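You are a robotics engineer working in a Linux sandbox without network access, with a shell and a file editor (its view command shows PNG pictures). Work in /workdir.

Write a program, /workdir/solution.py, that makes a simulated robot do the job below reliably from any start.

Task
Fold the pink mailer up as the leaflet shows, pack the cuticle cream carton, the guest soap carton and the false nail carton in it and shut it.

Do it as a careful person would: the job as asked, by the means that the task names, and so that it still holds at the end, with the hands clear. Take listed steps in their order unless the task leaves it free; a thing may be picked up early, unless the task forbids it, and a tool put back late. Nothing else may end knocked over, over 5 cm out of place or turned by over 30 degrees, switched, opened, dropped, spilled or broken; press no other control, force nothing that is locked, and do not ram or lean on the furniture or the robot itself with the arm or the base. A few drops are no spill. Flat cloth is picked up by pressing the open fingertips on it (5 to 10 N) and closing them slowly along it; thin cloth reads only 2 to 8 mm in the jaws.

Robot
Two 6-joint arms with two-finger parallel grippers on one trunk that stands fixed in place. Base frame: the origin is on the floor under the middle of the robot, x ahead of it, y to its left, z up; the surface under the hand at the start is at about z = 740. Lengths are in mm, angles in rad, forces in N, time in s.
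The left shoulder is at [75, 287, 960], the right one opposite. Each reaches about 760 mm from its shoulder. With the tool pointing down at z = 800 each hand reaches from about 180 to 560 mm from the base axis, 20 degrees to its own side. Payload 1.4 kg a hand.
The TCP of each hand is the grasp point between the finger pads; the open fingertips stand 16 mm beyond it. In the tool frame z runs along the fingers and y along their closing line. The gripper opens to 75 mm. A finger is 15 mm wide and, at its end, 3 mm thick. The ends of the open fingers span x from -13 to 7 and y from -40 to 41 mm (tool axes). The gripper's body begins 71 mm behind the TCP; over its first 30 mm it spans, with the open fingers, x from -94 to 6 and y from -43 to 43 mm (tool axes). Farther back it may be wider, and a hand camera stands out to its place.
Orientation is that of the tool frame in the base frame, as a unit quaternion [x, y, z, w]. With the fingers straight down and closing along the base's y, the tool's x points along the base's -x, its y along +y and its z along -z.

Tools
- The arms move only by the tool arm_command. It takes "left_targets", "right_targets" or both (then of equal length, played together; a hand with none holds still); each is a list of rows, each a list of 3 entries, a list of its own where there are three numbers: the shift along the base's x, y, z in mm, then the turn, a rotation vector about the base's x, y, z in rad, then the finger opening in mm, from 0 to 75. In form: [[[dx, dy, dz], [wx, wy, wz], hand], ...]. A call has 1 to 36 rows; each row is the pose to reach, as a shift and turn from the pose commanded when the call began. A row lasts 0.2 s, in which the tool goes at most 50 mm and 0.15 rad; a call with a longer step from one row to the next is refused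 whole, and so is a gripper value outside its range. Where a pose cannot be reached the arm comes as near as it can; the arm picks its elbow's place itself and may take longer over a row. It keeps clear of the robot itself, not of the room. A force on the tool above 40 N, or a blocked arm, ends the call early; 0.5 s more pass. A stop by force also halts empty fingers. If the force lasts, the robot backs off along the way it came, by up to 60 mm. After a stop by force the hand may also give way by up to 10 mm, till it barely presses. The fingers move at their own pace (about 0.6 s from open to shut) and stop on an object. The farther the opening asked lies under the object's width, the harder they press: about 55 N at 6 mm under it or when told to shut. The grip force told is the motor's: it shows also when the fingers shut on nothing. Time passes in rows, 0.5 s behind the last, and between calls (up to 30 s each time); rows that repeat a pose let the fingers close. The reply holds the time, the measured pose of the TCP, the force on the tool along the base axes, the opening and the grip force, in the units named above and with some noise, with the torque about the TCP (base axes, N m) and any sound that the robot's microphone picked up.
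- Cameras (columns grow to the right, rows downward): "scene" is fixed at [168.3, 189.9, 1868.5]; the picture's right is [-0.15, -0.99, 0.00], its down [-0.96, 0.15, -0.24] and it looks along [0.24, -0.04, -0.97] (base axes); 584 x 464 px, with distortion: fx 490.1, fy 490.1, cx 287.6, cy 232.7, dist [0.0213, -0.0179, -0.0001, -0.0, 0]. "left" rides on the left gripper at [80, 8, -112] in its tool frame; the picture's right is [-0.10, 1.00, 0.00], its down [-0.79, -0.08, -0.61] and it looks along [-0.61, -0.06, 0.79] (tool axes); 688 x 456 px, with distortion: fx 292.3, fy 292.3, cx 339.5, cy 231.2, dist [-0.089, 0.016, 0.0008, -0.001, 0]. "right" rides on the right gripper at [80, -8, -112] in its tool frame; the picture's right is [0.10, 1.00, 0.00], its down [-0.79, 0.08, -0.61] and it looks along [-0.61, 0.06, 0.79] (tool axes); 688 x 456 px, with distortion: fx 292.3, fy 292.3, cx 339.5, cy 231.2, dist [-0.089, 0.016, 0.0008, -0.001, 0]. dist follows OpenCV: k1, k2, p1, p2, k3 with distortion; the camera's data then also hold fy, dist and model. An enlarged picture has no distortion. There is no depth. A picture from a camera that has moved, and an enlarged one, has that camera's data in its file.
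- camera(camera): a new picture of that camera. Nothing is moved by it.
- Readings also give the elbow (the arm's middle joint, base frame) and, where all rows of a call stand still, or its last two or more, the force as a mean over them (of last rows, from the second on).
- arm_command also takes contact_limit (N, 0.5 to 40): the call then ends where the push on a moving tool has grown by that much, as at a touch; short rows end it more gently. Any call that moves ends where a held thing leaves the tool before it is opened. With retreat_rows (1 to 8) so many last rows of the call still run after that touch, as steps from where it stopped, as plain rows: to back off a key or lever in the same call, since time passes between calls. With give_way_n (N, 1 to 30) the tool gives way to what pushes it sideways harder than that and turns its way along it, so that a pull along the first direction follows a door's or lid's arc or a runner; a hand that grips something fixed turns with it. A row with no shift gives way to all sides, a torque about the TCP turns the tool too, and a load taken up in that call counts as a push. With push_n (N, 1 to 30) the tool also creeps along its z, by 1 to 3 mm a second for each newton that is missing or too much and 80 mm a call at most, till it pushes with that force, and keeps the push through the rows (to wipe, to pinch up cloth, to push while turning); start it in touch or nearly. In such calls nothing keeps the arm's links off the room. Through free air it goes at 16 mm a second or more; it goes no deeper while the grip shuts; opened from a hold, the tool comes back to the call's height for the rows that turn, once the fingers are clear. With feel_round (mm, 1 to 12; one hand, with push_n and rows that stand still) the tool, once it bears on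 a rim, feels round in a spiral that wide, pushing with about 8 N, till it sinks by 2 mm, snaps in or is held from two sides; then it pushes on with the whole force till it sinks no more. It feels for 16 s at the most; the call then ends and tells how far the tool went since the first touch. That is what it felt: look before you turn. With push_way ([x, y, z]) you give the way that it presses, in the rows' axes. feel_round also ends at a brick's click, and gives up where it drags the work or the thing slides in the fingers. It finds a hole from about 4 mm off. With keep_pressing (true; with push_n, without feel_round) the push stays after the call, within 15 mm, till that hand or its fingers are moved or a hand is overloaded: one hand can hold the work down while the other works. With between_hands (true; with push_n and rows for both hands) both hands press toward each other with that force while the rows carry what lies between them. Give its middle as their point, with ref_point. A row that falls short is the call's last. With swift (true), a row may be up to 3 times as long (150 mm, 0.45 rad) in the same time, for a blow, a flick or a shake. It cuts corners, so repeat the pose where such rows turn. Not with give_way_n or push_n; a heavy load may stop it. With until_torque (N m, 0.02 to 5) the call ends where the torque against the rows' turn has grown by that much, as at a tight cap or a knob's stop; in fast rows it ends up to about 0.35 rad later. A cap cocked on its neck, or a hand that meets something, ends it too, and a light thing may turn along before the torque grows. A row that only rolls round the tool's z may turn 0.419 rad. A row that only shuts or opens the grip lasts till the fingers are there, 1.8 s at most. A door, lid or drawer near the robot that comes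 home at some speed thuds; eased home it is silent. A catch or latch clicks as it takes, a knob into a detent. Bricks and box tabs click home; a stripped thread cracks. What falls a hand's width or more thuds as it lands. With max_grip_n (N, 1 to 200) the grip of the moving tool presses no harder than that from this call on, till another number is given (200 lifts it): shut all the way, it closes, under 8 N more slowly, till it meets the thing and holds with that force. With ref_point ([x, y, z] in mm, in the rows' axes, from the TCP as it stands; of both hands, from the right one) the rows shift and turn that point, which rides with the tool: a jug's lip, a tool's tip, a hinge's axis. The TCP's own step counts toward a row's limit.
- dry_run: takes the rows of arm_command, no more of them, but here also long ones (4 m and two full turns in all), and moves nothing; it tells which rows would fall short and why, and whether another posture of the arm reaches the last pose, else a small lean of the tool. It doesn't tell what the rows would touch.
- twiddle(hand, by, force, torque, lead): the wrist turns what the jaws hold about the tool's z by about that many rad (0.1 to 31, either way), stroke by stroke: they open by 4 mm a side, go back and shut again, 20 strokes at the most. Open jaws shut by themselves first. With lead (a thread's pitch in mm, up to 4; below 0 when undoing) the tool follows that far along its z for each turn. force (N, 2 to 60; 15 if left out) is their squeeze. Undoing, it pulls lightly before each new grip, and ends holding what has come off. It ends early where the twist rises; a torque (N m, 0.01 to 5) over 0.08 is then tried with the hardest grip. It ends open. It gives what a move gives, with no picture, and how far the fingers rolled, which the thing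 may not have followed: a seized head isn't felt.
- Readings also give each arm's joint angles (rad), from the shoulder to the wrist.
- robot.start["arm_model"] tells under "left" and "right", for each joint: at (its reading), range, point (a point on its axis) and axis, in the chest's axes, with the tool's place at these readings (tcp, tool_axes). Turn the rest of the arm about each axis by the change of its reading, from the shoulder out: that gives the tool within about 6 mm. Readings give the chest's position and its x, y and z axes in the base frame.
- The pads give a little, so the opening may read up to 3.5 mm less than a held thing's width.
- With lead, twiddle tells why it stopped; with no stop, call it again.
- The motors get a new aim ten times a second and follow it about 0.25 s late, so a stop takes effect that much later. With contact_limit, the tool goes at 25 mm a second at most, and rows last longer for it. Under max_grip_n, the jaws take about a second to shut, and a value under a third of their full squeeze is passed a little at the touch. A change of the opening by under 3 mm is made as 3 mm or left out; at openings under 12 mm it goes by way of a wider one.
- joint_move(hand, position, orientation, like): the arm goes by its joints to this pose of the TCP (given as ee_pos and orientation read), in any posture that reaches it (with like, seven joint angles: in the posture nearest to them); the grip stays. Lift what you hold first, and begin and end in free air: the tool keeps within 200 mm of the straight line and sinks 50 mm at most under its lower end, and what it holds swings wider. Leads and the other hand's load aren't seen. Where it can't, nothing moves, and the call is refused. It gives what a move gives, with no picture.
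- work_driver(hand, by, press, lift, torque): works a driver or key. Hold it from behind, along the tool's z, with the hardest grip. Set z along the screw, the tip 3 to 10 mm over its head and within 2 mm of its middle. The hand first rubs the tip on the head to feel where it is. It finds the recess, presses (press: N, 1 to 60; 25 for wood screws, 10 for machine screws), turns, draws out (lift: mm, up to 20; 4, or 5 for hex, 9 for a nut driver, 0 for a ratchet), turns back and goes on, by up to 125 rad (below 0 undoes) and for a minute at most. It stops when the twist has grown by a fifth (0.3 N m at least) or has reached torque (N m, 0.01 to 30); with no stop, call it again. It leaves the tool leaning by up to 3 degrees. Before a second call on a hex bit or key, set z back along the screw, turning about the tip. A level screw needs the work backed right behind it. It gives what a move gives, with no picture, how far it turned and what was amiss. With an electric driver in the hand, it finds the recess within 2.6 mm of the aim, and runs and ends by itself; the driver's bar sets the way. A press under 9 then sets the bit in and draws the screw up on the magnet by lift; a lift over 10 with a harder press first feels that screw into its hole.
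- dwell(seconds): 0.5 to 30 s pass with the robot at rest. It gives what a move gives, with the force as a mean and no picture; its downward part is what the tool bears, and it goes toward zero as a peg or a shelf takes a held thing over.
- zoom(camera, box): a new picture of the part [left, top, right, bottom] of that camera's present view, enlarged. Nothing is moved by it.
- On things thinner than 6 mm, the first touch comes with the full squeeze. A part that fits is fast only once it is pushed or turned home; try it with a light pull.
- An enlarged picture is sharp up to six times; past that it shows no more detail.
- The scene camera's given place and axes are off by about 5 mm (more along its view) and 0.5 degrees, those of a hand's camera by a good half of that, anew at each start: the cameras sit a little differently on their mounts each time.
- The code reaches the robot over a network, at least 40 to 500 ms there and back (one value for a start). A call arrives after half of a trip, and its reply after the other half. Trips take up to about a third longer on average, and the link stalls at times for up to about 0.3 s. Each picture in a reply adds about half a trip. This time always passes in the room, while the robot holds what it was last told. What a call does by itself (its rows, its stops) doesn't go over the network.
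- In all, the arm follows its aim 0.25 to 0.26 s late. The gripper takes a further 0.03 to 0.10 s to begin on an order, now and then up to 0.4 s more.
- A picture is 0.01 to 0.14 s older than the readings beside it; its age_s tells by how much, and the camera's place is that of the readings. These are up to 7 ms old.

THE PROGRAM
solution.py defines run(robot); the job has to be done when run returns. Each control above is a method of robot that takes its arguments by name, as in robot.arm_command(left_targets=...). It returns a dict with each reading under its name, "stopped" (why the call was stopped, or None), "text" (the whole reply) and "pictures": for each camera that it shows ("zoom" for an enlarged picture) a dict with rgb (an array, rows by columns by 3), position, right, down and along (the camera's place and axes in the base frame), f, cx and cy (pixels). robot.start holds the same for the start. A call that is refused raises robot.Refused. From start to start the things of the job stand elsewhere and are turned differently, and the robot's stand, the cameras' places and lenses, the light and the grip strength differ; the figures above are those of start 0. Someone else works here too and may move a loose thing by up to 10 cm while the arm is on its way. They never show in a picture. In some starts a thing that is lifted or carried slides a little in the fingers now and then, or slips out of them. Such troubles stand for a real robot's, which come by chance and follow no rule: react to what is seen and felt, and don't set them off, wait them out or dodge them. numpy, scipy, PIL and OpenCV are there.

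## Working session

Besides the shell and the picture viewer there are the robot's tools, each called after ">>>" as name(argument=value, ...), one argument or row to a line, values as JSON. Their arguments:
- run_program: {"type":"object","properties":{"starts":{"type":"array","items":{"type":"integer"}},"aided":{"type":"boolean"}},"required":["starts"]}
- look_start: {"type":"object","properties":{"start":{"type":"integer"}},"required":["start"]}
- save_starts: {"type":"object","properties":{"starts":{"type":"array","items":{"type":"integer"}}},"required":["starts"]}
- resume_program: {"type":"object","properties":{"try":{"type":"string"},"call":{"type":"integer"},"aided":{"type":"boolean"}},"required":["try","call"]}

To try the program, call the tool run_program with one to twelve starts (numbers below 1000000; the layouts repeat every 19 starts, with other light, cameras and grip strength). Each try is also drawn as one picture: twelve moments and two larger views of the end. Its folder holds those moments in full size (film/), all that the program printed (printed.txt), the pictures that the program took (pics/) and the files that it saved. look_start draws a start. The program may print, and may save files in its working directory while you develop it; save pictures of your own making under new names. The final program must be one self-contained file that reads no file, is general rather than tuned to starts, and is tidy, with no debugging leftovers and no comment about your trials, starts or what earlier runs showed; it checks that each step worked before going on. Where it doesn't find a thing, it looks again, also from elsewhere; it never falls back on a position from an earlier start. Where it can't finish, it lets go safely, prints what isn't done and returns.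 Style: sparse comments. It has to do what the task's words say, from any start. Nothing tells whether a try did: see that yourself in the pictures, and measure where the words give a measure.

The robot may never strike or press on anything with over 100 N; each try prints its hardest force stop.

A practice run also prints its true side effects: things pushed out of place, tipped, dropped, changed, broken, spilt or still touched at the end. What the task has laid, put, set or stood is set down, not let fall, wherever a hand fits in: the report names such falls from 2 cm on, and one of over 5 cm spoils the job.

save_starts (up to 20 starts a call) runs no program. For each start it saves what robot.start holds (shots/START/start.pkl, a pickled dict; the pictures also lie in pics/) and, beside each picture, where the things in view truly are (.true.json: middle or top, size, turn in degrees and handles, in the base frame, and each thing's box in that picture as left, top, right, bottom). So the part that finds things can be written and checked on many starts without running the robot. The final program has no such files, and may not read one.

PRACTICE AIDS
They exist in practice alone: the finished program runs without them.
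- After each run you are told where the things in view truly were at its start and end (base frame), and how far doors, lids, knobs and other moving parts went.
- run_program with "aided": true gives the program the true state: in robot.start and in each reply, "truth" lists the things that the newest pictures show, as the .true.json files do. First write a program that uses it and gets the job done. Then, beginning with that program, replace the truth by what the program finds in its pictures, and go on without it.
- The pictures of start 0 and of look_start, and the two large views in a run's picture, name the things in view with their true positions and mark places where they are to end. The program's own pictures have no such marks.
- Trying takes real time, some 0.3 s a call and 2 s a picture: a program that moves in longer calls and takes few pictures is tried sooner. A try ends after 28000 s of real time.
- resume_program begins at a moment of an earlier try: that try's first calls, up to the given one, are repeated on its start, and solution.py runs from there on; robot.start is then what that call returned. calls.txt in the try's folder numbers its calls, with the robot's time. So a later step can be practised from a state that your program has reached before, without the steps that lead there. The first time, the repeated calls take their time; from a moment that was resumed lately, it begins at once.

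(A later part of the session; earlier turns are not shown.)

```bash
cd /workdir; cat dev/c7_strokes.py dev/c8_job.py
```

```text
class Arc:
    """The circle that a panel's edge follows about a level hinge, against a moment in N mm."""

    def __init__(self, hinge, out, radius, moment=0.0):
        self.pivot, self.out, self.radius, self.moment = vec(*hinge, BOARD / 2), out, radius, moment

    def way(self, angle):
        return self.out * np.cos(np.radians(angle)) + UP * np.sin(np.radians(angle))

    def at(self, angle, short=0.0, behind=BOARD / 2):
        return self.pivot + (self.radius - short) * self.way(angle) - behind * self.way(angle + 90)

    def aimed(self, finger, lean, ahead=0.0):
        """A hand that closes in the arc's plane, that finger outermost, its tips swung inward by lean."""
        return turn(np.cross(UP, self.out), lean) @ aimed(bearing(self.out) - 90 * finger, ahead)


def peel(hand, arc, finger, lifts, inset, squeeze, ahead=0.0):
    """Pins a flat panel down at its hinge with one finger and levers its edge up with the other."""
    def pose(angle, grip, squeeze=0):
        return Pose(foot, arc.aimed(finger, 3 - angle, ahead), grip, -finger, -UP * 15, squeeze).resting()

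    foot = arc.pivot - arc.out * inset + UP * BOARD / 2
    on = pose(0, 75).but(force=(0, 0, 0))
    hand.approach(on.but(UP * 40))
    hand.land(on, 15)
    foot = foot + hand.goal.tip - on.tip
    push, span = dict(push_n=20, push_way=[0, 0, -1]), arc.radius + inset
    for lift in lifts:
        hand.move(*[pose(0, span, 20)] * 7, max_grip_n=squeeze, **push)
        hand.move(pose(lift, span, 20), speed=6, **push)
        hand.move(pose(lift / 2, span, 20), pose(lift / 3, 75), pose(lift / 3, 75), pose(0, 75), speed=3, **push)
    hand.leave(UP * 40)


def sweep(hand, arc, finger, start, top, end, leans, grips, bite, depth, gap=6):
    """Sets a pad against a raised edge, swings that over to `top` and lets it back as far as `end`."""
    def pose(angle, share, held):
        lean = np.interp(angle, *leans)
        push = arc.way(angle + 90) * arc.moment / arc.radius * share - arc.way(angle) * bite * ramp(angle, 70, 30) * held
        return Pose(arc.at(angle) - depth * arc.way(max(90 - lean, angle)), arc.aimed(finger, lean),
                    np.interp(angle, *grips), finger, push)

    first = pose(start, 0, 0).but(arc.out * gap)
    hand.approach(first.but(UP * 50))
    hand.move(first, first)
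    hand.settle()
    hand.move(*[pose(start, 0.3, 0.8)] * 3, speed=6)
    hand.move(*(pose(a, ramp(a, start - 20, start + 20), 1) for a in np.linspace(start, top, 30)), speed=12)
    if end < top:
        hand.move(*(pose(a, ramp(a, end, top), 0) for a in np.linspace(top, end, 12)), speed=20)
        hand.leave(arc.out * 6 + UP * (depth + 15))


def overbend(hand, pose, pushes):
    """Forces a wall over, step by step, until its ears give; then eases it back upright."""
    for angle, newtons in pushes:
        try:
            hand.move(pose(angle, newtons), speed=4)
        except Blocked:
            break
    hand.move(*(pose(a, 4.5 * ramp(a, 85, 160)) for a in np.linspace(angle, 79, 14)), speed=12)


def flat_way(angle):
    return heading(angle)[:2]


def on_side(outer, top, inner, r):
    """Width and height of a point on the inner wall's outside, r from its hinge."""
    angle = outer + top + inner
    return (vec(88.3, BOARD / 2) + 63.1 * flat_way(outer) + 6.6 * flat_way(outer + top) + r * flat_way(angle)
            - BOARD / 2 * flat_way(angle + 90))


def side_pose(s, at, lean, grip, finger, force=(0, 0)):
    """A hand that closes across a side wall, its tips swung inward by lean; finger 1 is the outer one."""
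    x, ahead = (-18, 22 + 0.6 * max(0, lean - 28)) if s > 0 else (-12, 28)
    return Pose((x, s * at[0], at[1]), turn(-s * X, lean) @ aimed(0, ahead), grip, finger * s,
                (0, s * force[0], force[1]))


def lift_side(hand, s, outer, inner):
    """Lifts a side flap upright by its peeled edge, so that it stays half raised."""
    def pose(angle, share, inward=0.0):
        angles = angle, 7 * share, inner + 9 * share
        slope = sum(angles)
        lean = np.interp(slope, (10, 80, 150), (32, 22, 30))
        at = on_side(*angles, 60.4) - np.interp(slope, (20, 90), (7, 15)) * flat_way(max(90 - lean, slope))
        return side_pose(s, at, lean, np.interp(slope, (30, 70), (50, 28)), 1,
                         1.3 * share * flat_way(slope + 90) - inward * flat_way(angle + 4))

    hook = pose(outer, 0, 2.5)
    on, level = hook.but(s * Y * 10, force=(0, 0, 0)), 0 * UP
    hand.approach(on.but(UP * 40))
    if hook.tip[2] < 14:
        on = on.but(-UP * on.tip[2]).resting()
        hand.land(on, 4)
        level = UP * (hand.goal.tip[2] - on.tip[2])
    hand.move(*[on.but(level + UP)] * 2)
    hand.settle()
    hand.move(*[hook.but(UP * (hand.goal.tip[2] - hook.tip[2]))] * 3, speed=5)
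    hand.move(*(pose(a, ramp(a, outer, outer + 25), 2.5 * ramp(a, 45, 15)).but(level)
                for a in np.linspace(outer + 2, 88, 16)), speed=9)
    hand.move(*(pose(a, ramp(a, 42, 88)) for a in np.linspace(88, 36, 8)), speed=12)
    hand.leave(s * Y * 25 + UP * 20)


def roll_side(hand, s, outer, top, inner):
    """Stands the outer wall up and rolls the inner one down, the other finger propping the outer wall.

    The push starts close to the two creases: farther out only the inner one would bend.
    """
    def pose(outer, top, inner, lean, force, r=15, grip=None):
        at = on_side(outer, top, inner, r)
        return side_pose(s, at, lean, grip or (91.2 - at[0]) / np.cos(np.radians(lean)), -1, force)

    first = pose(outer, top, inner, 55, (0, 0), grip=30)
    hand.approach(first.but(s * Y * 45 + UP * 22))
    hand.move(*[first.but(s * Y * 12)] * 2)
    hand.settle()
    rise = [pose(a, top + 3 * k, inner + 3 * k, 55, k * 1.8 * flat_way(a + 100), grip=30)
            for a, k in zip(np.linspace(outer, 89, 8), np.minimum(np.arange(8) / 3, 1))]
    curl = [pose(90, a, max(inner, 16) + a / 10, lean, force, r) for a, lean, force, r in (
        (22, 53, (-5, -3.5), 15), (45, 43, (-3.5, -5), 15), (68, 30, (-2.5, -5.5), 16), (90, 15, (-2.5, -5.5), 19))]
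    for part in (rise, curl[:2], curl[2:],
                 [pose(90, 92, 45, 5, (-3, -4), 25), pose(90, 92, 60, 0, (-4, -3), 31)],
                 [pose(90, 92, 70, 0, (-5, -2), 34), pose(90, 92, 80, 0, (-6, -2), 36)]):
        hand.move(*part, speed=6, max_grip_n=30)


def seat_side(hand, s):
    """Pinches the rolled wall low down, draws its tab into the slot and presses its top flat."""
    astride = side_pose(s, (80, 30), 0, 29, 0)
    hand.move(astride, astride, *[astride.but(-UP * 13)] * 2, speed=4)
    hand.settle()
    low = astride.but(s * Y * 5 - UP * 13, grip=0)
    hand.move(*[low] * 7, max_grip_n=36)
    for squeeze, sink in ((15, 4), (8, 7)):
        with suppress(Blocked):
            hand.move(hand.goal, hand.goal, *[low.but(-UP * sink, force=(0, s * 3, -1.6 * squeeze))] * 3,
                      speed=2, max_grip_n=squeeze)
    hand.move(hand.now().but(grip=0), *[hand.now().but(grip=30)] * 4)
    on = side_pose(s, (72, 66), 38, 0, 0).but(X * 10)
    hand.move(hand.goal.but(UP * 74), on.but(UP * 18), on.but(UP * 18))
    hand.move(on.but(UP * 7), on.but(UP * 7))
    hand.settle()
    hand.move(on, on.but(force=-UP * 10), speed=4)
    hand.move(on.but(-UP * 2, force=-UP * 19))
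    hand.move(on.but(UP * 16), on.but(UP * 18, R=astride.R))


class Job(Bench):
    """Each step names its next action from what was last seen, or None once it is done."""

    def __init__(self, robot):
        super().__init__(robot)
        self.steps = [('measuring the mailer', 'next_measure'),
                      ('standing up the back wall', 'next_back'),
                      ('standing up the front wall', 'next_front'),
                      ('folding the left side', 'next_side', 1),
                      ('folding the right side', 'next_side', -1),
                      *((f'packing the {carton.name}', 'next_pack', i) for i, carton in enumerate(self.cartons)),
                      ('folding the wings and shutting the lid', 'next_shut')]
        self.tries, self.attempt = {}, 0
        self.measured, self.locked = False, set()

    def work(self):
        self.arms.swing({hand.arm: [hand.home] for hand in (self.left, self.right)})
        while self.steps:
            self.advance()

    def advance(self):
        _, choice, *arguments = self.steps[0]
        action = getattr(self, choice)(*arguments)
        if not action:
            return self.steps.pop(0)
        self.attempt = self.tries[action] = self.tries.get(action, -1) + 1
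        if self.attempt > 5:
            raise Failed(f'{action[0].__name__.replace("_", " ")} has failed six times')
        try:
            action[0](*action[1:])
        except Failed as trouble:
            print(f'Trying again: {trouble}.')
            self.recover()

    def clear(self):
        """Lets go of everything and takes both hands away."""
        for hand in sorted((self.left, self.right), key=lambda hand: hand.holding):
            for step in (hand.free if hand.holding else hand.back_out, hand.park):
                try:
                    step()
                except Failed:
                    hand.pinching = False

    def recover(self):
        self.clear()
        if self.measured:
            loose = [name for name in BLANK.index if self.spread(name)]
            self.doubt(12, **dict.fromkeys(loose, 15))
            for hand in (self.left, self.right):
                try:
                    self.survey(hand)
                    hand.park()
                except Failed:
                    self.clear()

    def next_measure(self):
        return None if self.measured else (self.measure,)

    def measure(self):
        self.forget()
        if not self.find():
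            raise Failed('the flat mailer cannot be found')
        self.find_cartons()
        self.calibrate(self.left, [((30, 0, 200), (0, 0, 0)), ((30, 30, 110), (-50, 10, 0)),
                                   ((20, 0, 100), (40, 10, 0)), ((30, -60, 80), (-20, 10, 30))])
        self.lay(self.flat_site(), 7, 3)
        self.calibrate(self.left, [((60, 0, 90), (0, 25, -25)), ((30, -60, 80), (-20, 10, 30)),
                                   ((-30, 0, 70), (-80, 0, 20)), ((0, 60, 70), (70, 0, -20)),
                                   ((80, 0, 70), (-10, 20, 0)), ((10, 70, 80), (-15, 25, -48))])
        self.calibrate(self.right, [((20, -150, 150), (60, 15, 0)), ((20, -90, 100), (30, 20, 25)),
                                    ((0, -80, 100), (100, 28, -20)), ((20, -20, 90), (70, 42, 0)),
                                    ((0, -120, 70), (0, 5, 30)), ((20, -60, 80), (135, 15, -38)),
                                    ((10, -90, 80), (15, 28, 50))])
        self.freeze()
        self.measured = True

    def flat_site(self):
        return self.site(self.left, 351, 260, -15, 238)

    def hold_flap(self):
        self.lay(self.flat_site())
        self.right.hold(Pose((0, -187, BOARD), aimed(90, 35), 75), 24)
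        self.fix(floor=0)

    def next_back(self):
        if self['back'] < 20:
            return (self.peel_front if self['front'] < 8 else self.tip_floor),
        if self['back'] < 83:
            return (self.swing_back if self['back'] < 58 else self.force_back),

    def peel_front(self):
        self.lay(self.flat_site(), 10)
        with self.folding(self.left, 6, dict(front=13)):
            peel(self.left, Arc((-51.5, 40), -X, 62.1), 1, (20, 36), 6, 10)

    def tip_floor(self):
        """Creases the back wall by lifting the floor against it, for the lid's far edge is out of reach."""
        self.lay(self.flat_site())
        self.right.hold(Pose((97, -55, BOARD), aimed(100, 42)), 24)
        self.expect(1, floor=self['back'])
        arc, down = Arc((51.5, -45), -X, 162, 380), Arc((51.5, -60), -X, 55)
        start = max(4.5, np.degrees(np.arcsin((self.on('front', -113.6, 0)[2] - BOARD / 2) / arc.radius)))
        with self.folding(self.left, 10, dict(back=32, floor=0), 8, front=5, lid=1):
            sweep(self.left, arc, 1, start, 88, 22, ((0, 60), (3, 10)), ((20, 50), (75, 14)), 3 + self.attempt / 2, 12)
            self.left.move(self.left.goal.but(Y * 60 + UP * 50))
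            self.left.park()
            self.right.leave(UP * 70)
            self.right.move(*(Pose(down.at(a, 0, 0), aimed(90, 40)) for a in (70, 45, 30, 15, 8)), speed=12)
            self.right.leave(UP * 40)

    def swing_back(self):
        self.hold_flap()
        with self.folding(self.left, 10, dict(back=68), lid=4, wingL=3, bearL=5, bearR=5):
            sweep(self.left, Arc((51.5, 100), X, 149, 280), -1, self['back'] + 0.6 * self['lid'], 142, 65,
                  ((30, 90), (0, 5)), ((40, 80), (75, 30)), 1.5, 20, 13)

    def force_back(self):
        """The fingertip bends the back wall over while the gripper's body bears the lid along."""
        def pose(angle, newtons):
            tip = arc.at(max(angle, 122), 0, 4)
            if angle < 122:
                tip[0] = max(51.5 + (tip[2] + up) / np.tan(np.radians(angle)) + half
                             for up, half in ((0, 4), (89, 54), (160, 48)))
            return Pose(tip, aimed(90, -10), force=arc.way(angle + 90) * newtons)

        self.hold_flap()
        hand, arc, start = self.left, Arc((51.5, 15), X, 52), min(self['back'], 76)
        with self.folding(hand, 8, dict(back=90, bearL=-38, bearR=-38), 4, lid=3, wingL=2):
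            hand.approach(pose(start - 4, 0).but(Y * 170))
            hand.move(pose(start - 4, 0))
            hand.move(*(pose(a, 3 * ramp(a, start, 122)) for a in np.linspace(start, 122, 10)), speed=12)
            overbend(hand, pose, ((140, 8), (150, 14), (157, 18), (162, 20), (166, 20), (169, 20)))
            hand.leave(vec(10, 0, 50), vec(10, 180, 50), speed=35)

    def next_front(self):
        if self['front'] < 83:
            return (self.peel_front if self['front'] < 7 else self.force_front),

    def force_front(self):
        def pose(angle, newtons):
            return Pose(arc.at(angle, 11), arc.aimed(1, np.interp(angle, (80, 140), (10, 20))), 28, 1,
                        arc.way(angle + 90) * newtons)

        self.hold_flap()
        hand, arc = self.left, Arc((-51.5, -55), -X, 62.1, 300)
        with self.folding(hand, 8, dict(front=88, fearL=-35, fearR=-35), 4):
            sweep(hand, arc, 1, self['front'], 142, 142, ((20, 90, 170), (3, 12, 20)), ((30, 70), (75, 28)), 3.9, 11)
            overbend(hand, pose, ((150, 8), (156, 12), (161, 14), (165, 14), (168, 14)))
            hand.leave(UP * 50 - X * 8)

    def steady(self, s, site=(355, 235, 15), lean=0):
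        """Has one hand hold the mailer for work on a side; gives the other hand."""
        if s < 0:
            self.carry(self.site(self.right, *site, 238))
            return self.right
        self.lay(self.flat_site(), 30, 8)
        self.right.hold(Pose((-15, -54, BOARD), aimed(90, 39)), 27)
        self.right.move(self.right.goal.but(R=aimed(90, 39, lean)), speed=3)
        self.right.bear()
< truncated lines 312-331 >
...l, so that it springs back square."""
        ear, end = wall[0] + 'ear' + SIDE[s], 1 if wall == 'back' else -1

        def aim(angle):
            if wall == 'back':
                return rz(s * 30 * ramp(angle, 60, 150)) @ turn(-s * X, 56) @ aimed(0, 23)
            if s > 0:
                return aimed(90, -30, 13 * ramp(angle, 120, 165))
            return aimed(*vec(-30, 22, 48) + ramp(angle, 40, 150) * vec(13, -22, 12))

        def pose(angle, share):
            def at(z):
                return self.on(ear, end * 71, s * (85 + np.interp(angle, (0, 40, 120, 160), (37, 33, 33, 36))), z,
                               **{wall: lean - 4 * ramp(angle, 100, 160), ear: angle})
            tip = at(-6.5)
            if angle < 0:
                tip[1] = s * max(s * tip[1], 108)
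            return Pose(tip, aim(angle), force=(at(1) - at(0)) * 2.6 * share)

        hand = self.steady(s, (355, 235, 15) if wall == 'back' else (398, 225, 28), 11.5 * end)
        lean, start, out = min(self[wall], 89) - 2, min(self[ear] - 19, 10), s * Y * 40
        first = pose(start, 0).but(X * end * 16)
        with self.folding(hand, 12, {ear: 88}, 2, **{wall: 5}):
            hand.approach(first.but(out * 1.2 + UP * 30))
            hand.move(first.but(out * 0.8), first.but(out * 0.4), first, first, speed=15)
            hand.settle()
            hand.track([pose(a, ramp(a, start + 14, start + 28)) for a in (*np.linspace(start, 164, 22), 164, 164)], 8)
            hand.move(*(pose(a, ramp(a, 90, 170)) for a in np.linspace(164, 70, 8)), pose(70, 0).but(out * 1.5),
                      speed=10)

    def right_front(self):
        hand, first = self.steady(1), Pose((-85, 50, 52), aimed(90, -15))
        with self.folding(hand, 4, dict(front=88), 1):
            hand.approach(first.but(UP * 40))
            hand.move(first, first)
            hand.settle()
            hand.track([first.but(X * (d + 1.5 * self.attempt), force=X) for d in (18, 23, 25.5, 25.5)], 6, 1, 10)
            hand.move(first, first.but(Y * 40 + UP * 30), speed=12)

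    def right_back(self):
        hand, first = self.steady(1), Pose((98, 108, 105), aimed(0, 15, -40))
        with self.folding(hand, 4, dict(back=88), 1, lid=1, wingL=2):
            hand.approach(first.but(Y * 70 + UP * 40))
            hand.move(first, first)
            hand.settle()
            hand.track([first.but(-X * (d + 2.5 * self.attempt)) for d in (13, 20, 25, 25)], 6, 1, 10)
            hand.move(first.but(-X * 15), first.but(vec(-15, 70, 40)), speed=8)

    def peel_side(self, s):
        hand = self.steady(s)
        with self.folding(hand, 5, {'inner' + SIDE[s]: 9}, 2):
            peel(hand, Arc((-20 if s > 0 else -12, s * 153), s * Y, 65.4), s, (22, 31), 4, 7, 22 if s > 0 else 28)

    def raise_side(self, s):
        hand, names = self.steady(s), [name + SIDE[s] for name in ('outer', 'top', 'inner')]
        with self.folding(hand, 6, dict(zip(names, (41, 2, 11))), 2):
            lift_side(hand, s, max(self[names[0]], 0), np.clip(self[names[1]] + self[names[2]], 6, 20))

    def lock_side(self, s):
        hand, names = self.steady(s), [name + SIDE[s] for name in ('outer', 'top', 'inner')]
        clicks = self.arms.clicks
        with self.folding(hand, 4, dict(zip(names, (90, 94, 86))), 2, front=2, back=2):
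            if self[names[0]] < 80:
                roll_side(hand, s, *(self[name] for name in names))
                self.seen[[3 + BLANK.index[name] for name in names]] = 52, 45, 58
            else:
                hand.approach(side_pose(s, (80, 85), 0, 29, 0))
            seat_side(hand, s)
        if (self.arms.clicks > clicks or self.attempt > 1) and self[names[0]] > 84:
            self.locked.add(s)
            self.fix(**dict(zip(names, (90, 94.5, 85.5))), **{end + 'ear' + SIDE[s]: 89.5 for end in 'fb'})

    def box_site(self):
        return self.site(self.right, 345, 145, -10, 115)

    def packed(self, carton):
        return (abs(self.local(carton.p)[:2]) < (44, 66)).all()

    def next_pack(self, i):
        return None if self.packed(self.cartons[i]) else (self.pack, i)

    def grasp(self, carton):
        """A pose with the open fingers astride a lying carton."""
        tip = carton.p - UP * (carton.size[2] / 2 - 4.5)
        poses = [self.unplaced(Pose(tip, aimed(bearing(carton.R[:, 0]) + flip, ahead), carton.size[1:].max() + 16))
                 for ahead in (20, 12, 4) for flip in (0, 180)]
        for pose in poses:
            placed = self.right.placed(pose)
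            if self.right.reaches(pose, pose.but(UP * 45)) and Room(self.right).gaps(
                    self.right.arm.joints(placed), pose.grip)[[0, 2]].min() > -3:
                return self.unplaced(placed).resting()
        raise Failed(f'the {carton.name} cannot be grasped where it lies')

    def pick(self, carton):
        """Takes the carton up; gives its place and axes in the tool frame."""
        hand = self.right
        for again in range(4):
            hand.go(self.grasp(carton).but(UP * 45))
            hand.settle()
            before = carton.p
            if not carton.locate(self.view('right')) and again < 2:
                self.seek(carton)
            elif norm(carton.p - before) < 15:
                break
        else:
            raise Failed(f'the {carton.name} does not stay in its place')
        pose = self.grasp(carton)
        hand.move(pose.but(UP * 25), pose.but(UP * 25))
        hand.settle()
        hand.move(pose, pose, speed=10)
        hand.move(*[pose.but(grip=0)] * 8, max_grip_n=10)
        if abs(hand.arm.opening - carton.size[2]) < abs(hand.arm.opening - carton.size[1]):
            carton.size[1:] = carton.size[:0:-1].copy()
        if abs(hand.arm.opening + 1 - carton.size[1]) > 5:
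            raise Failed(f'the grasp has missed the {carton.name}')
        at = hand.arm.now()
        hand.move(pose.but(UP * 40, grip=0), speed=20)
        along = unit(np.cross(at.R[:, 1], UP))
        axes = np.c_[along, at.R[:, 1], np.cross(along, at.R[:, 1])]
        return (carton.p - at.tip) @ at.R * (1, 0, 1), at.R.T @ axes

    def pack(self, i):
        hand, carton = self.right, self.cartons[i]
        if self.off(self.box_site(), 25, 8):
            self.carry(self.box_site())
        self.left.park()
        try:
            p, R = self.pick(carton)
            spot = Pose((-4, (0, -40, 35)[i], 85), aimed(90, 20))
            hand.go(spot, load=True)
            hand.settle()
            view, at = self.look(hand)[0], hand.arm.now()
            carton.p, carton.R = at.tip + at.R @ p, at.R @ R
            if hand.arm.opening < 10 or not carton.follow(view, held=True):
                raise Failed(f'the {carton.name} has slipped out')
            self.set_down(carton, spot, (carton.p - at.tip) @ at.R, at.R.T @ carton.R)
            if i == 0:
                self.shove(carton)
        except Failed:
            self.put_back(carton)
            raise
        hand.go(Pose((-25, -30, 150), aimed(90, 12), 40))
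        view = self.look(hand)[0]
        if not carton.follow(view) and not carton.locate(view):
            self.seek(carton)

    def set_down(self, carton, spot, p, R):
        """Lowers the held carton onto the floor at a spot, or onto what lies there."""
        corners = carton.corners(spot.R @ p, spot.R @ R)
        low, high = corners.min(0), corners.max(0)
        ground = BOARD
        for other in self.cartons:
            box = self.local(other.corners())
            gap = abs(box.mean(0) - spot.tip) - (np.ptp(box, axis=0) + high - low) / 2
            if other is not carton and gap[:2].max() < -4:
                ground = max(ground, box[:, 2].max())
        middle = (low + high) / 2
        down = spot.but(tip=(*(spot.tip - middle)[:2], ground + max(0.5 - low[2], 4)))
        hand, aside = self.right, Y * 3 * (spot.tip[1] > 0)
        hand.move(*[down.but(UP * 70)] * 2)
        hand.move(down.but(UP * 40), *[down.but(UP * 22 + aside)] * 2, speed=12)
        hand.settle()
        hand.move(down.but(UP * 10 + aside), down, down, speed=4)
        carton.p = self.point(vec(*spot.tip[:2], ground + carton.size[2] / 2))
        carton.R = rz(self.place[2] + 90)
        down = down.but(grip=carton.size[1] + 6)
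        hand.move(*[down] * 4, down.but(UP * 30), speed=10)

    def shove(self, carton):
        """Slides a carton against the back wall, where the fingers cannot set it down."""
        hand, half = self.right, carton.size[1] / 2
        first = Pose((-15 - half, 0, BOARD + 7), aimed(90, 25, 8))
        last = Pose((44 - 2 * half, 0, BOARD + 7), aimed(90, 25, -14))
        hand.move(*[hand.goal.but(grip=0)] * 2, first.but(UP * 25), first, speed=10)
        hand.track([first.toward(last, share) for share in (0.3, 0.6, 0.85, 1, 1)], 8, 1)
        hand.move(last.but(vec(-12, 0, 10)), Pose((-4, 0, 80), aimed(90, 25)), speed=20)
        carton.p = self.point(vec(49 - half, 0, BOARD + carton.size[2] / 2))

    def put_back(self, carton):
        """After a failed move, lowers a carton that is still held before letting go, and looks for it."""
        hand = self.right
        if hand.arm.goal.grip == 0 and hand.arm.opening > 10:
            at = hand.now().but(grip=0)
            try:
                hand.move(at.but(tip=(*at.tip[:2], 6)), speed=5, contact_limit=8)
            except Blocked:
                pass
            hand.move(*[hand.now().but(grip=hand.arm.opening + 8)] * 4)
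        hand.leave(UP * 70)
        hand.arm.trail = []
        self.seek(carton)

    def next_shut(self):
        if self['lid'] > 86:
            return None
        if self['wingR'] < 82:
            return self.fold_wing, -1
        if self['flap'] < 35:
            return self.fold_flap,
        return (self.fold_wing, 1) if self['wingL'] < 82 else (self.shut,)

    def hold_box(self, s):
        """Has one hand hold the box where it leaves the lid to the other; gives that one."""
        if s < 0 or self.off(self.box_site(), 25, 8):
            self.carry(self.box_site())
        if s > 0 and not self.right.pinching:
            self.left.park()
            self.right.pinch(Pose((-51.5, -5, 24), aimed(90, 25, 2), 22), 30, (0, 6))
            self.right.move(self.right.now().but(grip=0, force=(2, 0, -20)))
        return self.left if s > 0 else self.right

    def fold_wing(self, s):
        """Forks a wing, folds it and pinches it flat against the lid, so that it springs back square."""
        hand, wing, R = self.hold_box(s), 'wing' + SIDE[s], aimed(90, -47 if s > 0 else 66)

        def pose(angle):
            def at(z):
                give = (14 if s > 0 else 6) * np.interp(angle, (-10, 25, 70, 120), (0, 1, 1, 0))
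                return self.on(wing, 160.7, s * 111, z, lid=self['lid'] + give, **{wing: angle})
            return Pose(at(-4.5), R, 38, 1, (at(1) - at(0)) * 4 * ramp(angle, 0, 25))

        out = s * Y * 50
        with self.folding(hand, 10, {wing: 90}, 2, lid=5):
            hand.approach(pose(-25).but(out * 1.5 + UP * 30))
            hand.move(pose(-25).but(out), pose(-25), pose(-25), speed=15)
            hand.settle()
            for start, end in ((-10, 60), (70, 135)):
                hand.track([pose(a) for a in np.linspace(start, end, 8)], 8)
            flat = Pose(self.on('lid', 160.7, s * 45, 2), R)
            hand.move(flat.but(grip=24), *[flat] * 5, speed=5, max_grip_n=15)
            hand.move(flat.but(grip=22), flat.but(out * 0.3 - X * 8, grip=36), flat.but(out * 1.1 - X * 8, grip=38),
                      flat.but(out * 2.4, grip=38), speed=8)

    def fold_flap(self):
        """Pinches the tuck flap from the side and rolls it forward; the lid leans back as it does."""
        hand = self.hold_box(-1)

        def pose(angle, lid, grip=0, back=0, push=0.0):
            R = turn(-Y, angle + lid) @ aimed(90, 30)
            tip = self.on('flap', 246.2, -30, 0, flap=angle, lid=lid) - R[:, 2] * back
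            return Pose(tip, R, grip, 0, vec(4, 0, -1) * push)

        with self.folding(hand, 8, dict(flap=59, lid=-16), 2, wingR=3):
            hand.approach(pose(self['flap'], self['lid'], 50, 45).but(-Y * 40))
            start = vec(self['flap'], self['lid'])
            hand.move(pose(*start, 50, 45), pose(*start, 50), *[pose(*start)] * 7, speed=15, max_grip_n=25)
            hand.track([pose(a, lid, push=ramp(a, 0, 40)) for a, lid in np.linspace(start, (112, -40), 13)[1:]], 10, 3)
            hand.move(*(pose(a, lid, push=a > 70) for a, lid in np.linspace((112, -40), (62, -18), 6)),
                      *[pose(62, -18, 40)] * 3, pose(62, -18, 40, 50), speed=15)

    def shut(self):
        """With one finger on the flap and one on the lid, leads flap and wings in and presses the lid down."""
        def fork(lid, flap, share=1.0, gap=0):
            def at(panel, x, z):
                return self.on(panel, x, -10, z, lid=lid, flap=flap)
            R = turn(-Y, 34 * ramp(lid, 20, 70)) @ aimed(90, 34)
            tip, normal = at('flap', 244.2, -1.4 - 3 * ramp(flap + lid, 125, 90)), at('lid', 190, 1) - at('lid', 190, 0)
            grip = (tip - at('lid', 190, -1.4 - gap)) @ normal / (R[:, 1] @ normal)
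            push = 2.8 * normal * (gap == 0) + 3 * (at('flap', 230, 1) - at('flap', 230, 0))
            return Pose(tip, R, min(grip, 75), 1, share * push)

        def press(lid, newtons):
            def at(z):
                return self.on('lid', 184.2, -10, z, lid=lid)
            return Pose(at(-2.4), turn(-Y, 30 * ramp(lid, 76, 66)) @ aimed(90, 34), 38 + 14 * ramp(lid, 66, 72), -1,
                        (at(1) - at(0)) * newtons)

        if self.off(self.box_site(), 25, 8):
            self.carry(self.box_site())
        self.left.hold(Pose((-5, 86, 66), aimed(0, 12, -33)), 22)
        hand, lid, flap = self.right, self['lid'], self['flap']
        first = fork(lid, flap, 0, 8)
        with self.folding(hand, 4, dict(lid=90, flap=90), flap=10):
            hand.approach(first.but(-first.R[:, 2] * 35))
            hand.move(first, speed=10)
            hand.track([fork(lid + k * max(-lid, 0), flap + k * (112 - flap), k, 4) for k in np.linspace(0.15, 1, 6)], 8)
            way = (10, 115), (20, 116), (30, 117), (40, 118), (50, 118), (57, 118), (62, 117), (66, 115)
            for part in (way[:3], way[3:6], way[6:]):
                hand.track([fork(*angles) for angles in part if angles[0] > lid], 8, 1)
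            hand.move(press(67, 3), press(72, 3), press(76, 3), speed=5)
            hand.move(press(82, 3).resting(), press(88, 4).resting(), speed=5)
            hand.move(press(91, 10), press(91, 10), speed=5)
            hand.leave(UP * 10, vec(0, -100, 60), speed=8)
            self.left.park()
            self.seen[[3 + BLANK.index[name] for name in ('lid', 'flap')]] = 30, 60


def run(robot):
    job = Job(robot)
    try:
        job.work()
    except Failed as trouble:
        print(f'Stopped: {trouble}. Not done: {"; ".join(step[0] for step in job.steps)}.')
    job.clear()
```

```bash
cd /workdir; sed -n 155,185p dev/c8_job.py; cat dev/c3_world.py dev/c5_carton.py
```

```text
            return self.right
        self.lay(self.flat_site(), 30, 8)
        self.right.hold(Pose((-15, -54, BOARD), aimed(90, 39)), 27)
        self.right.move(self.right.goal.but(R=aimed(90, 39, lean)), speed=3)
        self.right.bear()
        self.doubt(back=3, front=1)
        return self.left

    def next_side(self, s):
        outer, top, inner = (self[name + SIDE[s]] for name in ('outer', 'top', 'inner'))
        if s in self.locked:
            return None
        if outer > 8:
            return (self.lock_side if outer > 30 else self.raise_side), s
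        for wall in ('back', 'front')[::s]:
            if self[wall[0] + 'ear' + SIDE[s]] < (79 if s > 0 else 74):
                return self.tuck_ear, s, wall
        if s > 0 and self['front'] < 85.5:
            return self.right_front,
        if s > 0 and self['back'] < 85.5:
            return self.right_back,
        return (self.peel_side if inner + top < 5 else self.raise_side), s

    def tuck_ear(self, s, wall):
        """Pushes an ear in from behind, nearly flat against its wall, so that it springs back square."""
        ear, end = wall[0] + 'ear' + SIDE[s], 1 if wall == 'back' else -1

        def aim(angle):
            if wall == 'back':
                return rz(s * 30 * ramp(angle, 60, 150)) @ turn(-s * X, 56) @ aimed(0, 23)
            if s > 0:
class World:
    """What is known of the mailer and of the cameras' errors, as one Gaussian estimate."""

    SLOTS = {'place': slice(0, 3), 'angles': slice(3, 20), 'scene': slice(20, 26),
             'left': slice(26, 46), 'right': slice(46, 66)}

    def __init__(self, robot):
        self.arms = Arms(robot)
        self.whites = {camera: white_of(picture) for camera, picture in robot.start['pictures'].items()}
        self.overview = View(robot.start['pictures']['scene'], self.whites['scene'])
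        self.x = np.zeros(66)
        self.place, self.angles = self.x[self.SLOTS['place']], self.x[self.SLOTS['angles']]
        for arm in self.arms.both:
            arm.error = self.x[self.SLOTS[arm.name]]
        self.forget()

    def forget(self):
        self.x[:] = 0
        self.C = np.diag(np.r_[np.zeros(20), np.radians([0.5] * 3), [6] * 3, Arm.SPREAD, Arm.SPREAD] ** 2)
        self.seen = self.x[:20].copy()
        self.jitter = np.r_[np.radians([0.12] * 3), [0.5] * 3]

    def freeze(self):
        """Ends the calibration; what it has missed counts as noise from here on."""
        self.C[20:], self.C[:, 20:] = 0, 0
        self.jitter = self.jitter * 2

    def __getitem__(self, name):
        return self.angles[BLANK.index[name]]

    def spread(self, name):
        return np.sqrt(np.diag(self.C)[3 + BLANK.index[name]])

    def point(self, p):
        """From the mailer's axes, z above the table, to the base frame."""
        return vec(*self.place[:2], TABLE) + rz(self.place[2]) @ p

    def local(self, p):
        return (p - vec(*self.place[:2], TABLE)) @ rz(self.place[2])

    def frames(self, state=None):
        state = self.x[:20] if state is None else state
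        R, t = BLANK.frames(state[3:])
        return rz(state[2]) @ R, t @ rz(state[2]).T + (state[0], state[1], TABLE)

    def on(self, panel, x, y, z=0.0, **angles):
        """A point of a panel, given as it lies flat, in the mailer's axes with some hinges at other angles."""
        R, t = BLANK.frames([angles.get(name, self[name]) for name in BLANK.index])
        return R[BLANK.index[panel]] @ (x, y, z) + t[BLANK.index[panel]]

    def expect(self, spread, **angles):
        for name, angle in angles.items():
            self.angles[BLANK.index[name]] = angle
        self.doubt(**dict.fromkeys(angles, spread))

    def doubt(self, mm=0.0, **angles):
        """Forgets what a push may have changed."""
        self.C[range(3), range(3)] += vec(mm, mm, mm / 2) ** 2
        for name, spread in angles.items():
            i = 3 + BLANK.index[name]
            self.C[i, i] += spread ** 2

    def fix(self, **angles):
        """Sets hinges that can no longer move."""
        for name, angle in angles.items():
            i = 3 + BLANK.index[name]
            self.x[i] = self.seen[i] = angle
            self.C[i], self.C[:, i] = 0, 0

    def view(self, camera, centre=None, radius=0):
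        """A new picture; of the scene camera, an enlarged one round a point if that is given."""
        if centre is None:
            picture = self.arms.call('camera', camera=camera)['pictures'][camera]
        else:
            whole = self.overview
            half = np.minimum(whole.f[0] * radius / norm(centre - whole.p) * vec(1.26, 1), whole.size / 2)
            middle = np.clip(whole.project(centre), half, whole.size - half)
            box = [int(v) for v in (*middle - half, *middle + half)]
            picture = self.arms.call('zoom', camera=camera, box=box)['pictures']['zoom']
        view = View(picture, self.whites[camera])
        view.camera, view.told = camera, (view.p, view.R)
        self.aim(view)
        view.hide(*self.obstructions(camera))
        return view

    def obstructions(self, camera):
        """Balls for the arms that a camera does not ride on."""
        balls = []
        for arm in self.arms.both:
            if arm.name != camera:
                _, _, (_, shoulder, elbow, wrist, *_), axes = arm.chain.fk(arm.q)
                crook = elbow + np.cross(unit(wrist - elbow), axes[2]) * 55
                balls += [spheres(arm, arm.q, arm.opening),
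                          (np.r_[np.linspace(shoulder, elbow, 8), np.linspace(crook, wrist, 8)], np.full(16, 55))]
        return map(np.concatenate, zip(*balls))

    def aim(self, view, jitter=np.zeros(6)):
        """Puts the view's camera where it truly is; gives the twists of the errors behind that."""
        twists = np.zeros((len(self.x) + 6, 6))
        slot = self.SLOTS[view.camera]
        if view.camera == 'scene':
            p, R = view.told[0] + self.x[slot][3:], rv(self.x[slot][:3]) @ view.told[1]
            about = vec(*self.place[:2], TABLE)
            twists[slot] = np.block([[np.eye(3), np.cross(p, np.eye(3))], [np.zeros((3, 3)), np.eye(3)]])
        else:
            arm = getattr(self.arms, view.camera)
            p, R = arm.eye(*view.told)
            twists[slot], about = arm.twists(p, R), arm.p
        twists[-6:] = np.block([[np.eye(3), np.cross(about, np.eye(3))], [np.zeros((3, 3)), np.eye(3)]])
        view.p, view.R = about + rv(jitter[:3]) @ (p - about) + jitter[3:], rv(jitter[:3]) @ R
        return twists

    def search(self, views):
        """Tries out the values of whatever is in doubt and keeps those that explain the pictures best."""
        state, prior = self.x[:20], self.x[:20].copy()
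        spread = np.sqrt(np.diag(self.C)[:20]) + 1e-3
        steps = np.diag(np.r_[3, 3, 1.5, [4] * 17])
        loose = [i for i in range(20) if spread[i] > 0.7 * steps[i, i]]

        def scan(step, counts):
            tried = [s for s in state + np.outer(counts, step) if (abs(s[3:] - 35) < 100).all()] or [state]
            scores = vec(*(sum(view.agreement(*self.frames(s)) for view in views)
                           - 1.5 * np.log1p(((s - prior) / spread) ** 2).sum() for s in tried))
            state[:] = tried[scores.argmax()]
            odds = np.exp(scores - scores.max())
            return np.sqrt(odds @ (tried - state) ** 2 / odds.sum())

        def sweep(i, reach):
            n = int(np.ceil(min(reach * spread[i], 140) / steps[i, i]))
            return scan(steps[i], range(-n, n + 1))[i]

        change = np.r_[0, 0, 0, (self.seen - prior)[3:]]
        if abs(change).max() > 8:
            scan(change, np.linspace(0, 1, int(abs(change).max() / 6) + 2))
        for i in loose:
            sweep(i, 3)
        for i, j in enumerate(BLANK.parent[1:], 1):
            if i + 3 in loose and j + 3 in loose and BLANK.axis[i] @ BLANK.axis[j]:
                scan(steps[j + 3] - steps[i + 3] * (BLANK.axis[i] @ BLANK.axis[j]), range(-3, 4))
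        for i in loose:
            left = np.hypot(sweep(i, 2), 0.8 * steps[i, i])
            scan(steps[i] / 3, (-1, 0, 1))
            if left < spread[i]:
                self.C[i], self.C[:, i] = 0, 0
                self.C[i, i] = left ** 2

    def slopes(self, view, twists, R, t, own, points, across):
        """How far each edge point moves across its edge in the picture for each unknown."""
        uv = view.project(points)
        pull = np.stack([((view.project(points + step) - uv) * across).sum(1) for step in np.eye(3)], 1)
        wrench = np.c_[np.cross(points, pull), pull]
        J = -wrench @ twists.T
        axes = np.radians(np.r_[[UP], np.einsum('nij,nj->ni', R, BLANK.axis)])
        pivots = np.r_[t[:1], np.einsum('nij,nj->ni', R, BLANK.pivot) + t]
        J[:, :2] = pull[:, :2]
        J[:, 2:20] = wrench @ np.c_[axes, np.cross(pivots, axes)].T
        J[:, 3:20] *= BLANK.chain[own]
        return J

    def fit(self, views):
        """Moves the estimate onto the edges seen; gives for each panel how many were predicted and how many found."""
        n, count = len(self.x), len(views)
        prior = np.r_[self.x, np.zeros(6 * count)]
        C0 = np.diag(np.r_[np.zeros(n), np.tile(self.jitter, count) ** 2])
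        C0[:n, :n] = self.C
        x = prior
        for shrink in (1, 0.7, 0.45, 0.3, 0.2, 0.1, 0, 0):
            R, t = self.frames()
            parts = []
            for k, view in enumerate(views):
                slot = slice(n + 6 * k, n + 6 * k + 6)
                twists = self.aim(view, x[slot])
                *rim, plain = view.rim(R, t)
                own, points, uv, across, _ = (v[plain] for v in rim)
                if len(own):
                    J = np.pad(self.slopes(view, twists, R, t, own, points, across), ((0, 0), (0, 6 * count - 6)))
                    J[:, n:] = np.roll(J[:, n:], 6 * k, 1)
                    reach = np.clip(3 * shrink * np.sqrt((J @ C0 * J).sum(1)), 3, 40)
                    parts.append((own, J, reach, view.edges(uv, across, reach.max())))
            if not parts:
                return np.zeros((2, len(R)))
            own, J, reach, miss = map(np.concatenate, zip(*parts))
            found = abs(miss) < reach
            J, left, scale = J[found], miss[found], reach[found] / 5
            target = left + J @ (x - prior)
            for _ in range(4):
                weight = 1 / (1 + (left / scale) ** 2) / (1.5 * scale) ** 2
                C = np.linalg.solve(np.eye(len(x)) + C0 @ (J.T * weight) @ J, C0)
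                x = prior + C @ (J.T @ (weight * target))
                left = target - J @ (x - prior)
            self.x[:] = x[:n]
        free = np.diag(self.C) > 0
        self.C = (C + C.T)[:n, :n] / 2 * np.outer(free, free)
        return [np.bincount(panel, minlength=len(R)) for panel in (own, own[found][abs(left) < 1.3])]

    def observe(self, views, search=True):
        """Takes the pictures in, unless the mailer in them is too unlike the estimate.

        Where a panel's edges are missing, it is looked for farther afield.
        """
        def state():
            return self.x.copy(), self.C.copy(), [(view.p, view.R) for view in views]

        def restore(x, C, eyes):
            self.x[:], self.C = x, C.copy()
            for view, eye in zip(views, eyes):
                view.p, view.R = eye

        before = best = state()
        most, astray = 0, []
        for _ in range(2):
            self.doubt(**{name: 12 if i in astray else 3 * (BLANK.parent[i] != 0) for name, i in BLANK.index.items()
                          if self.spread(name) and BLANK.chain[astray, i].any()})
            if search:
                self.search(views)
            predicted, found = self.fit(views)
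            if found.sum() > max(0.45 * (predicted.sum() + 10), most + 4):
                most, best = found.sum(), state()
            restore(*before)
            astray = np.flatnonzero((found < 0.35 * predicted - 2) & (np.diag(self.C)[3:20] > 0))
            if not (search and len(astray)):
                break
        restore(*best)
        if most:
            self.seen = self.x[:20].copy()
        return most > 0

    def find(self):
        """Looks for the mailer, folded as far as it is, anywhere on the table."""
        view, cell = self.view('scene'), 4.0
        x, y = np.meshgrid(np.arange(-200, 1100, cell), np.arange(-700, 1000, cell))
        uv = view.project(np.stack([x, y, np.full_like(x, TABLE)], -1))
        evidence = view.sample(view.evidence, uv / 2) * np.float32(view.inside(uv))
        centre, best = self.place[:2] if self.place.any() else vec(380, 200), []
        for yaw in range(-180, 180, 4):
            R, t = self.frames(np.r_[centre, yaw, self.angles])
            rays = BLANK.corners @ R.transpose(0, 2, 1) + t[:, None] - view.p
            shadow = (view.p + rays * (TABLE - view.p[2]) / rays[..., 2:])[..., :2] - centre
            shape = np.zeros((161, 161), np.float32)
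            for poly in np.int32(shadow / cell + 80.5):
                cv2.fillConvexPoly(shape, poly, 1)
            _, score, _, (i, j) = cv2.minMaxLoc(cv2.matchTemplate(evidence, shape, cv2.TM_CCORR))
            best.append((score, score / shape.sum(), x[j + 80, i + 80], y[j + 80, i + 80], yaw))
        _, share, *place = max(best)
        if share < 0.3:
            return False
        self.place[:] = place
        self.C[:3], self.C[:, :3] = 0, 0
        self.doubt(8)
        return self.observe([self.view('scene', self.point(vec(50, 0, 30)), 300)])


class Carton:
    """A carton and its place in the base frame; its x runs along its length."""

    FOOT = TABLE + 3.5

    def __init__(self, name, colour, size):
        self.name, self.colour, self.size = name, colour, vec(*size)
        self.p, self.R = None, np.eye(3)

    def corners(self, p=None, R=None):
        p, R = (self.p, self.R) if p is None else (p, R)
        return p + (np.array(list(product((-0.5, 0.5), repeat=3))) * self.size) @ R.T

    def blobs(self, view):
        """Outlines of the patches of its colour, with their parts that are pale from glare or dark from shade."""
        sure, tint = (cv2.morphologyEx(np.uint8(masks[self.colour]), cv2.MORPH_OPEN, np.ones((2, 2)))
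                      for masks in (view.colours, view.tints))
        labels = cv2.connectedComponents(tint)[1]
        mask = cv2.morphologyEx(np.uint8(np.isin(labels, labels[sure > 0])), cv2.MORPH_CLOSE, np.ones((5, 5)))
        hulls = map(cv2.convexHull, cv2.findContours(mask, cv2.RETR_EXTERNAL, cv2.CHAIN_APPROX_SIMPLE)[0])
        return [hull for hull in hulls if cv2.contourArea(hull) > 40]

    def shape(self, view, p, R):
        hull = cv2.convexHull(np.int32(view.project(self.corners(p, R)) * 8))
        return cv2.fillConvexPoly(np.zeros(view.light.shape, np.uint8), hull, 1, shift=3)

    def match(self, view, blobs, posed, steps, starts=((0, 0, 0),)):
        """The best of the poses posed(a, b, c), and how alike that and the blobs are."""
        colour = np.zeros(view.light.shape, np.uint8)
        cv2.fillPoly(colour, blobs, 1)
        weights = np.float32(np.select([colour > 0, view.robot > 0, view.colours['pink']], [1, 0, -0.35], -1))

        def score(x):
            return float(np.vdot(weights, self.shape(view, *posed(*x))))

        best, x = max((score(x), x) for x in starts)
        for scale in (1, 0.5, 0.25, 0.12):
            for _ in range(12):
                tried = max((score(y), tuple(y)) for y in x + scale * np.r_[np.diag(steps), -np.diag(steps)])
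                if tried[0] <= best + 2:
                    break
                best, x = tried
        return best / max(colour.sum(), 0.5 * self.shape(view, *posed(*x)).sum(), 1), *posed(*x)

    def locate(self, view, foot=FOOT):
        """Finds the carton lying anywhere in the picture."""
        found = []
        for blob in self.blobs(view):
            p = view.lift(vec(*cv2.minAreaRect(blob)[0]), foot + self.size[2] / 2)
            area = cv2.contourArea(blob) * (norm(p - view.p) / view.f[0]) ** 2
            if 120 < p[0] < 680 and abs(p[1]) < 460 and 350 < area < 7000:
                share, p, R = self.match(view, [blob], lambda x, y, a: (p + (x, y, 0), rz(a)), (5, 5, 8),
                                         [(0, 0, a) for a in range(0, 180, 15)])
                if share > 0.55:
                    found.append((share - (0 if self.p is None else norm(p - self.p) / 1000), p, R))
        if found:
            _, self.p, self.R = max(found, key=lambda f: f[0])
        return bool(found)

    def follow(self, view, held=False):
        """Finds the carton near where it is thought to be: lying, or between the fingers."""
        def posed(a, b, angle):
            if held:
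                return self.p + self.R @ (a, 0, b), self.R @ turn(Y, angle)
            return self.p + (a, b, 0), rz(angle) @ self.R

        shape = self.shape(view, self.p, self.R)
        blobs = [blob for blob in self.blobs(view) if (cv2.fillConvexPoly(0 * shape, blob, 1) & shape).any()]
        share, p, R = self.match(view, blobs, posed, (3, 3, 3))
        if share > 0.6:
            self.p, self.R = p, R
        return share > 0.6
```

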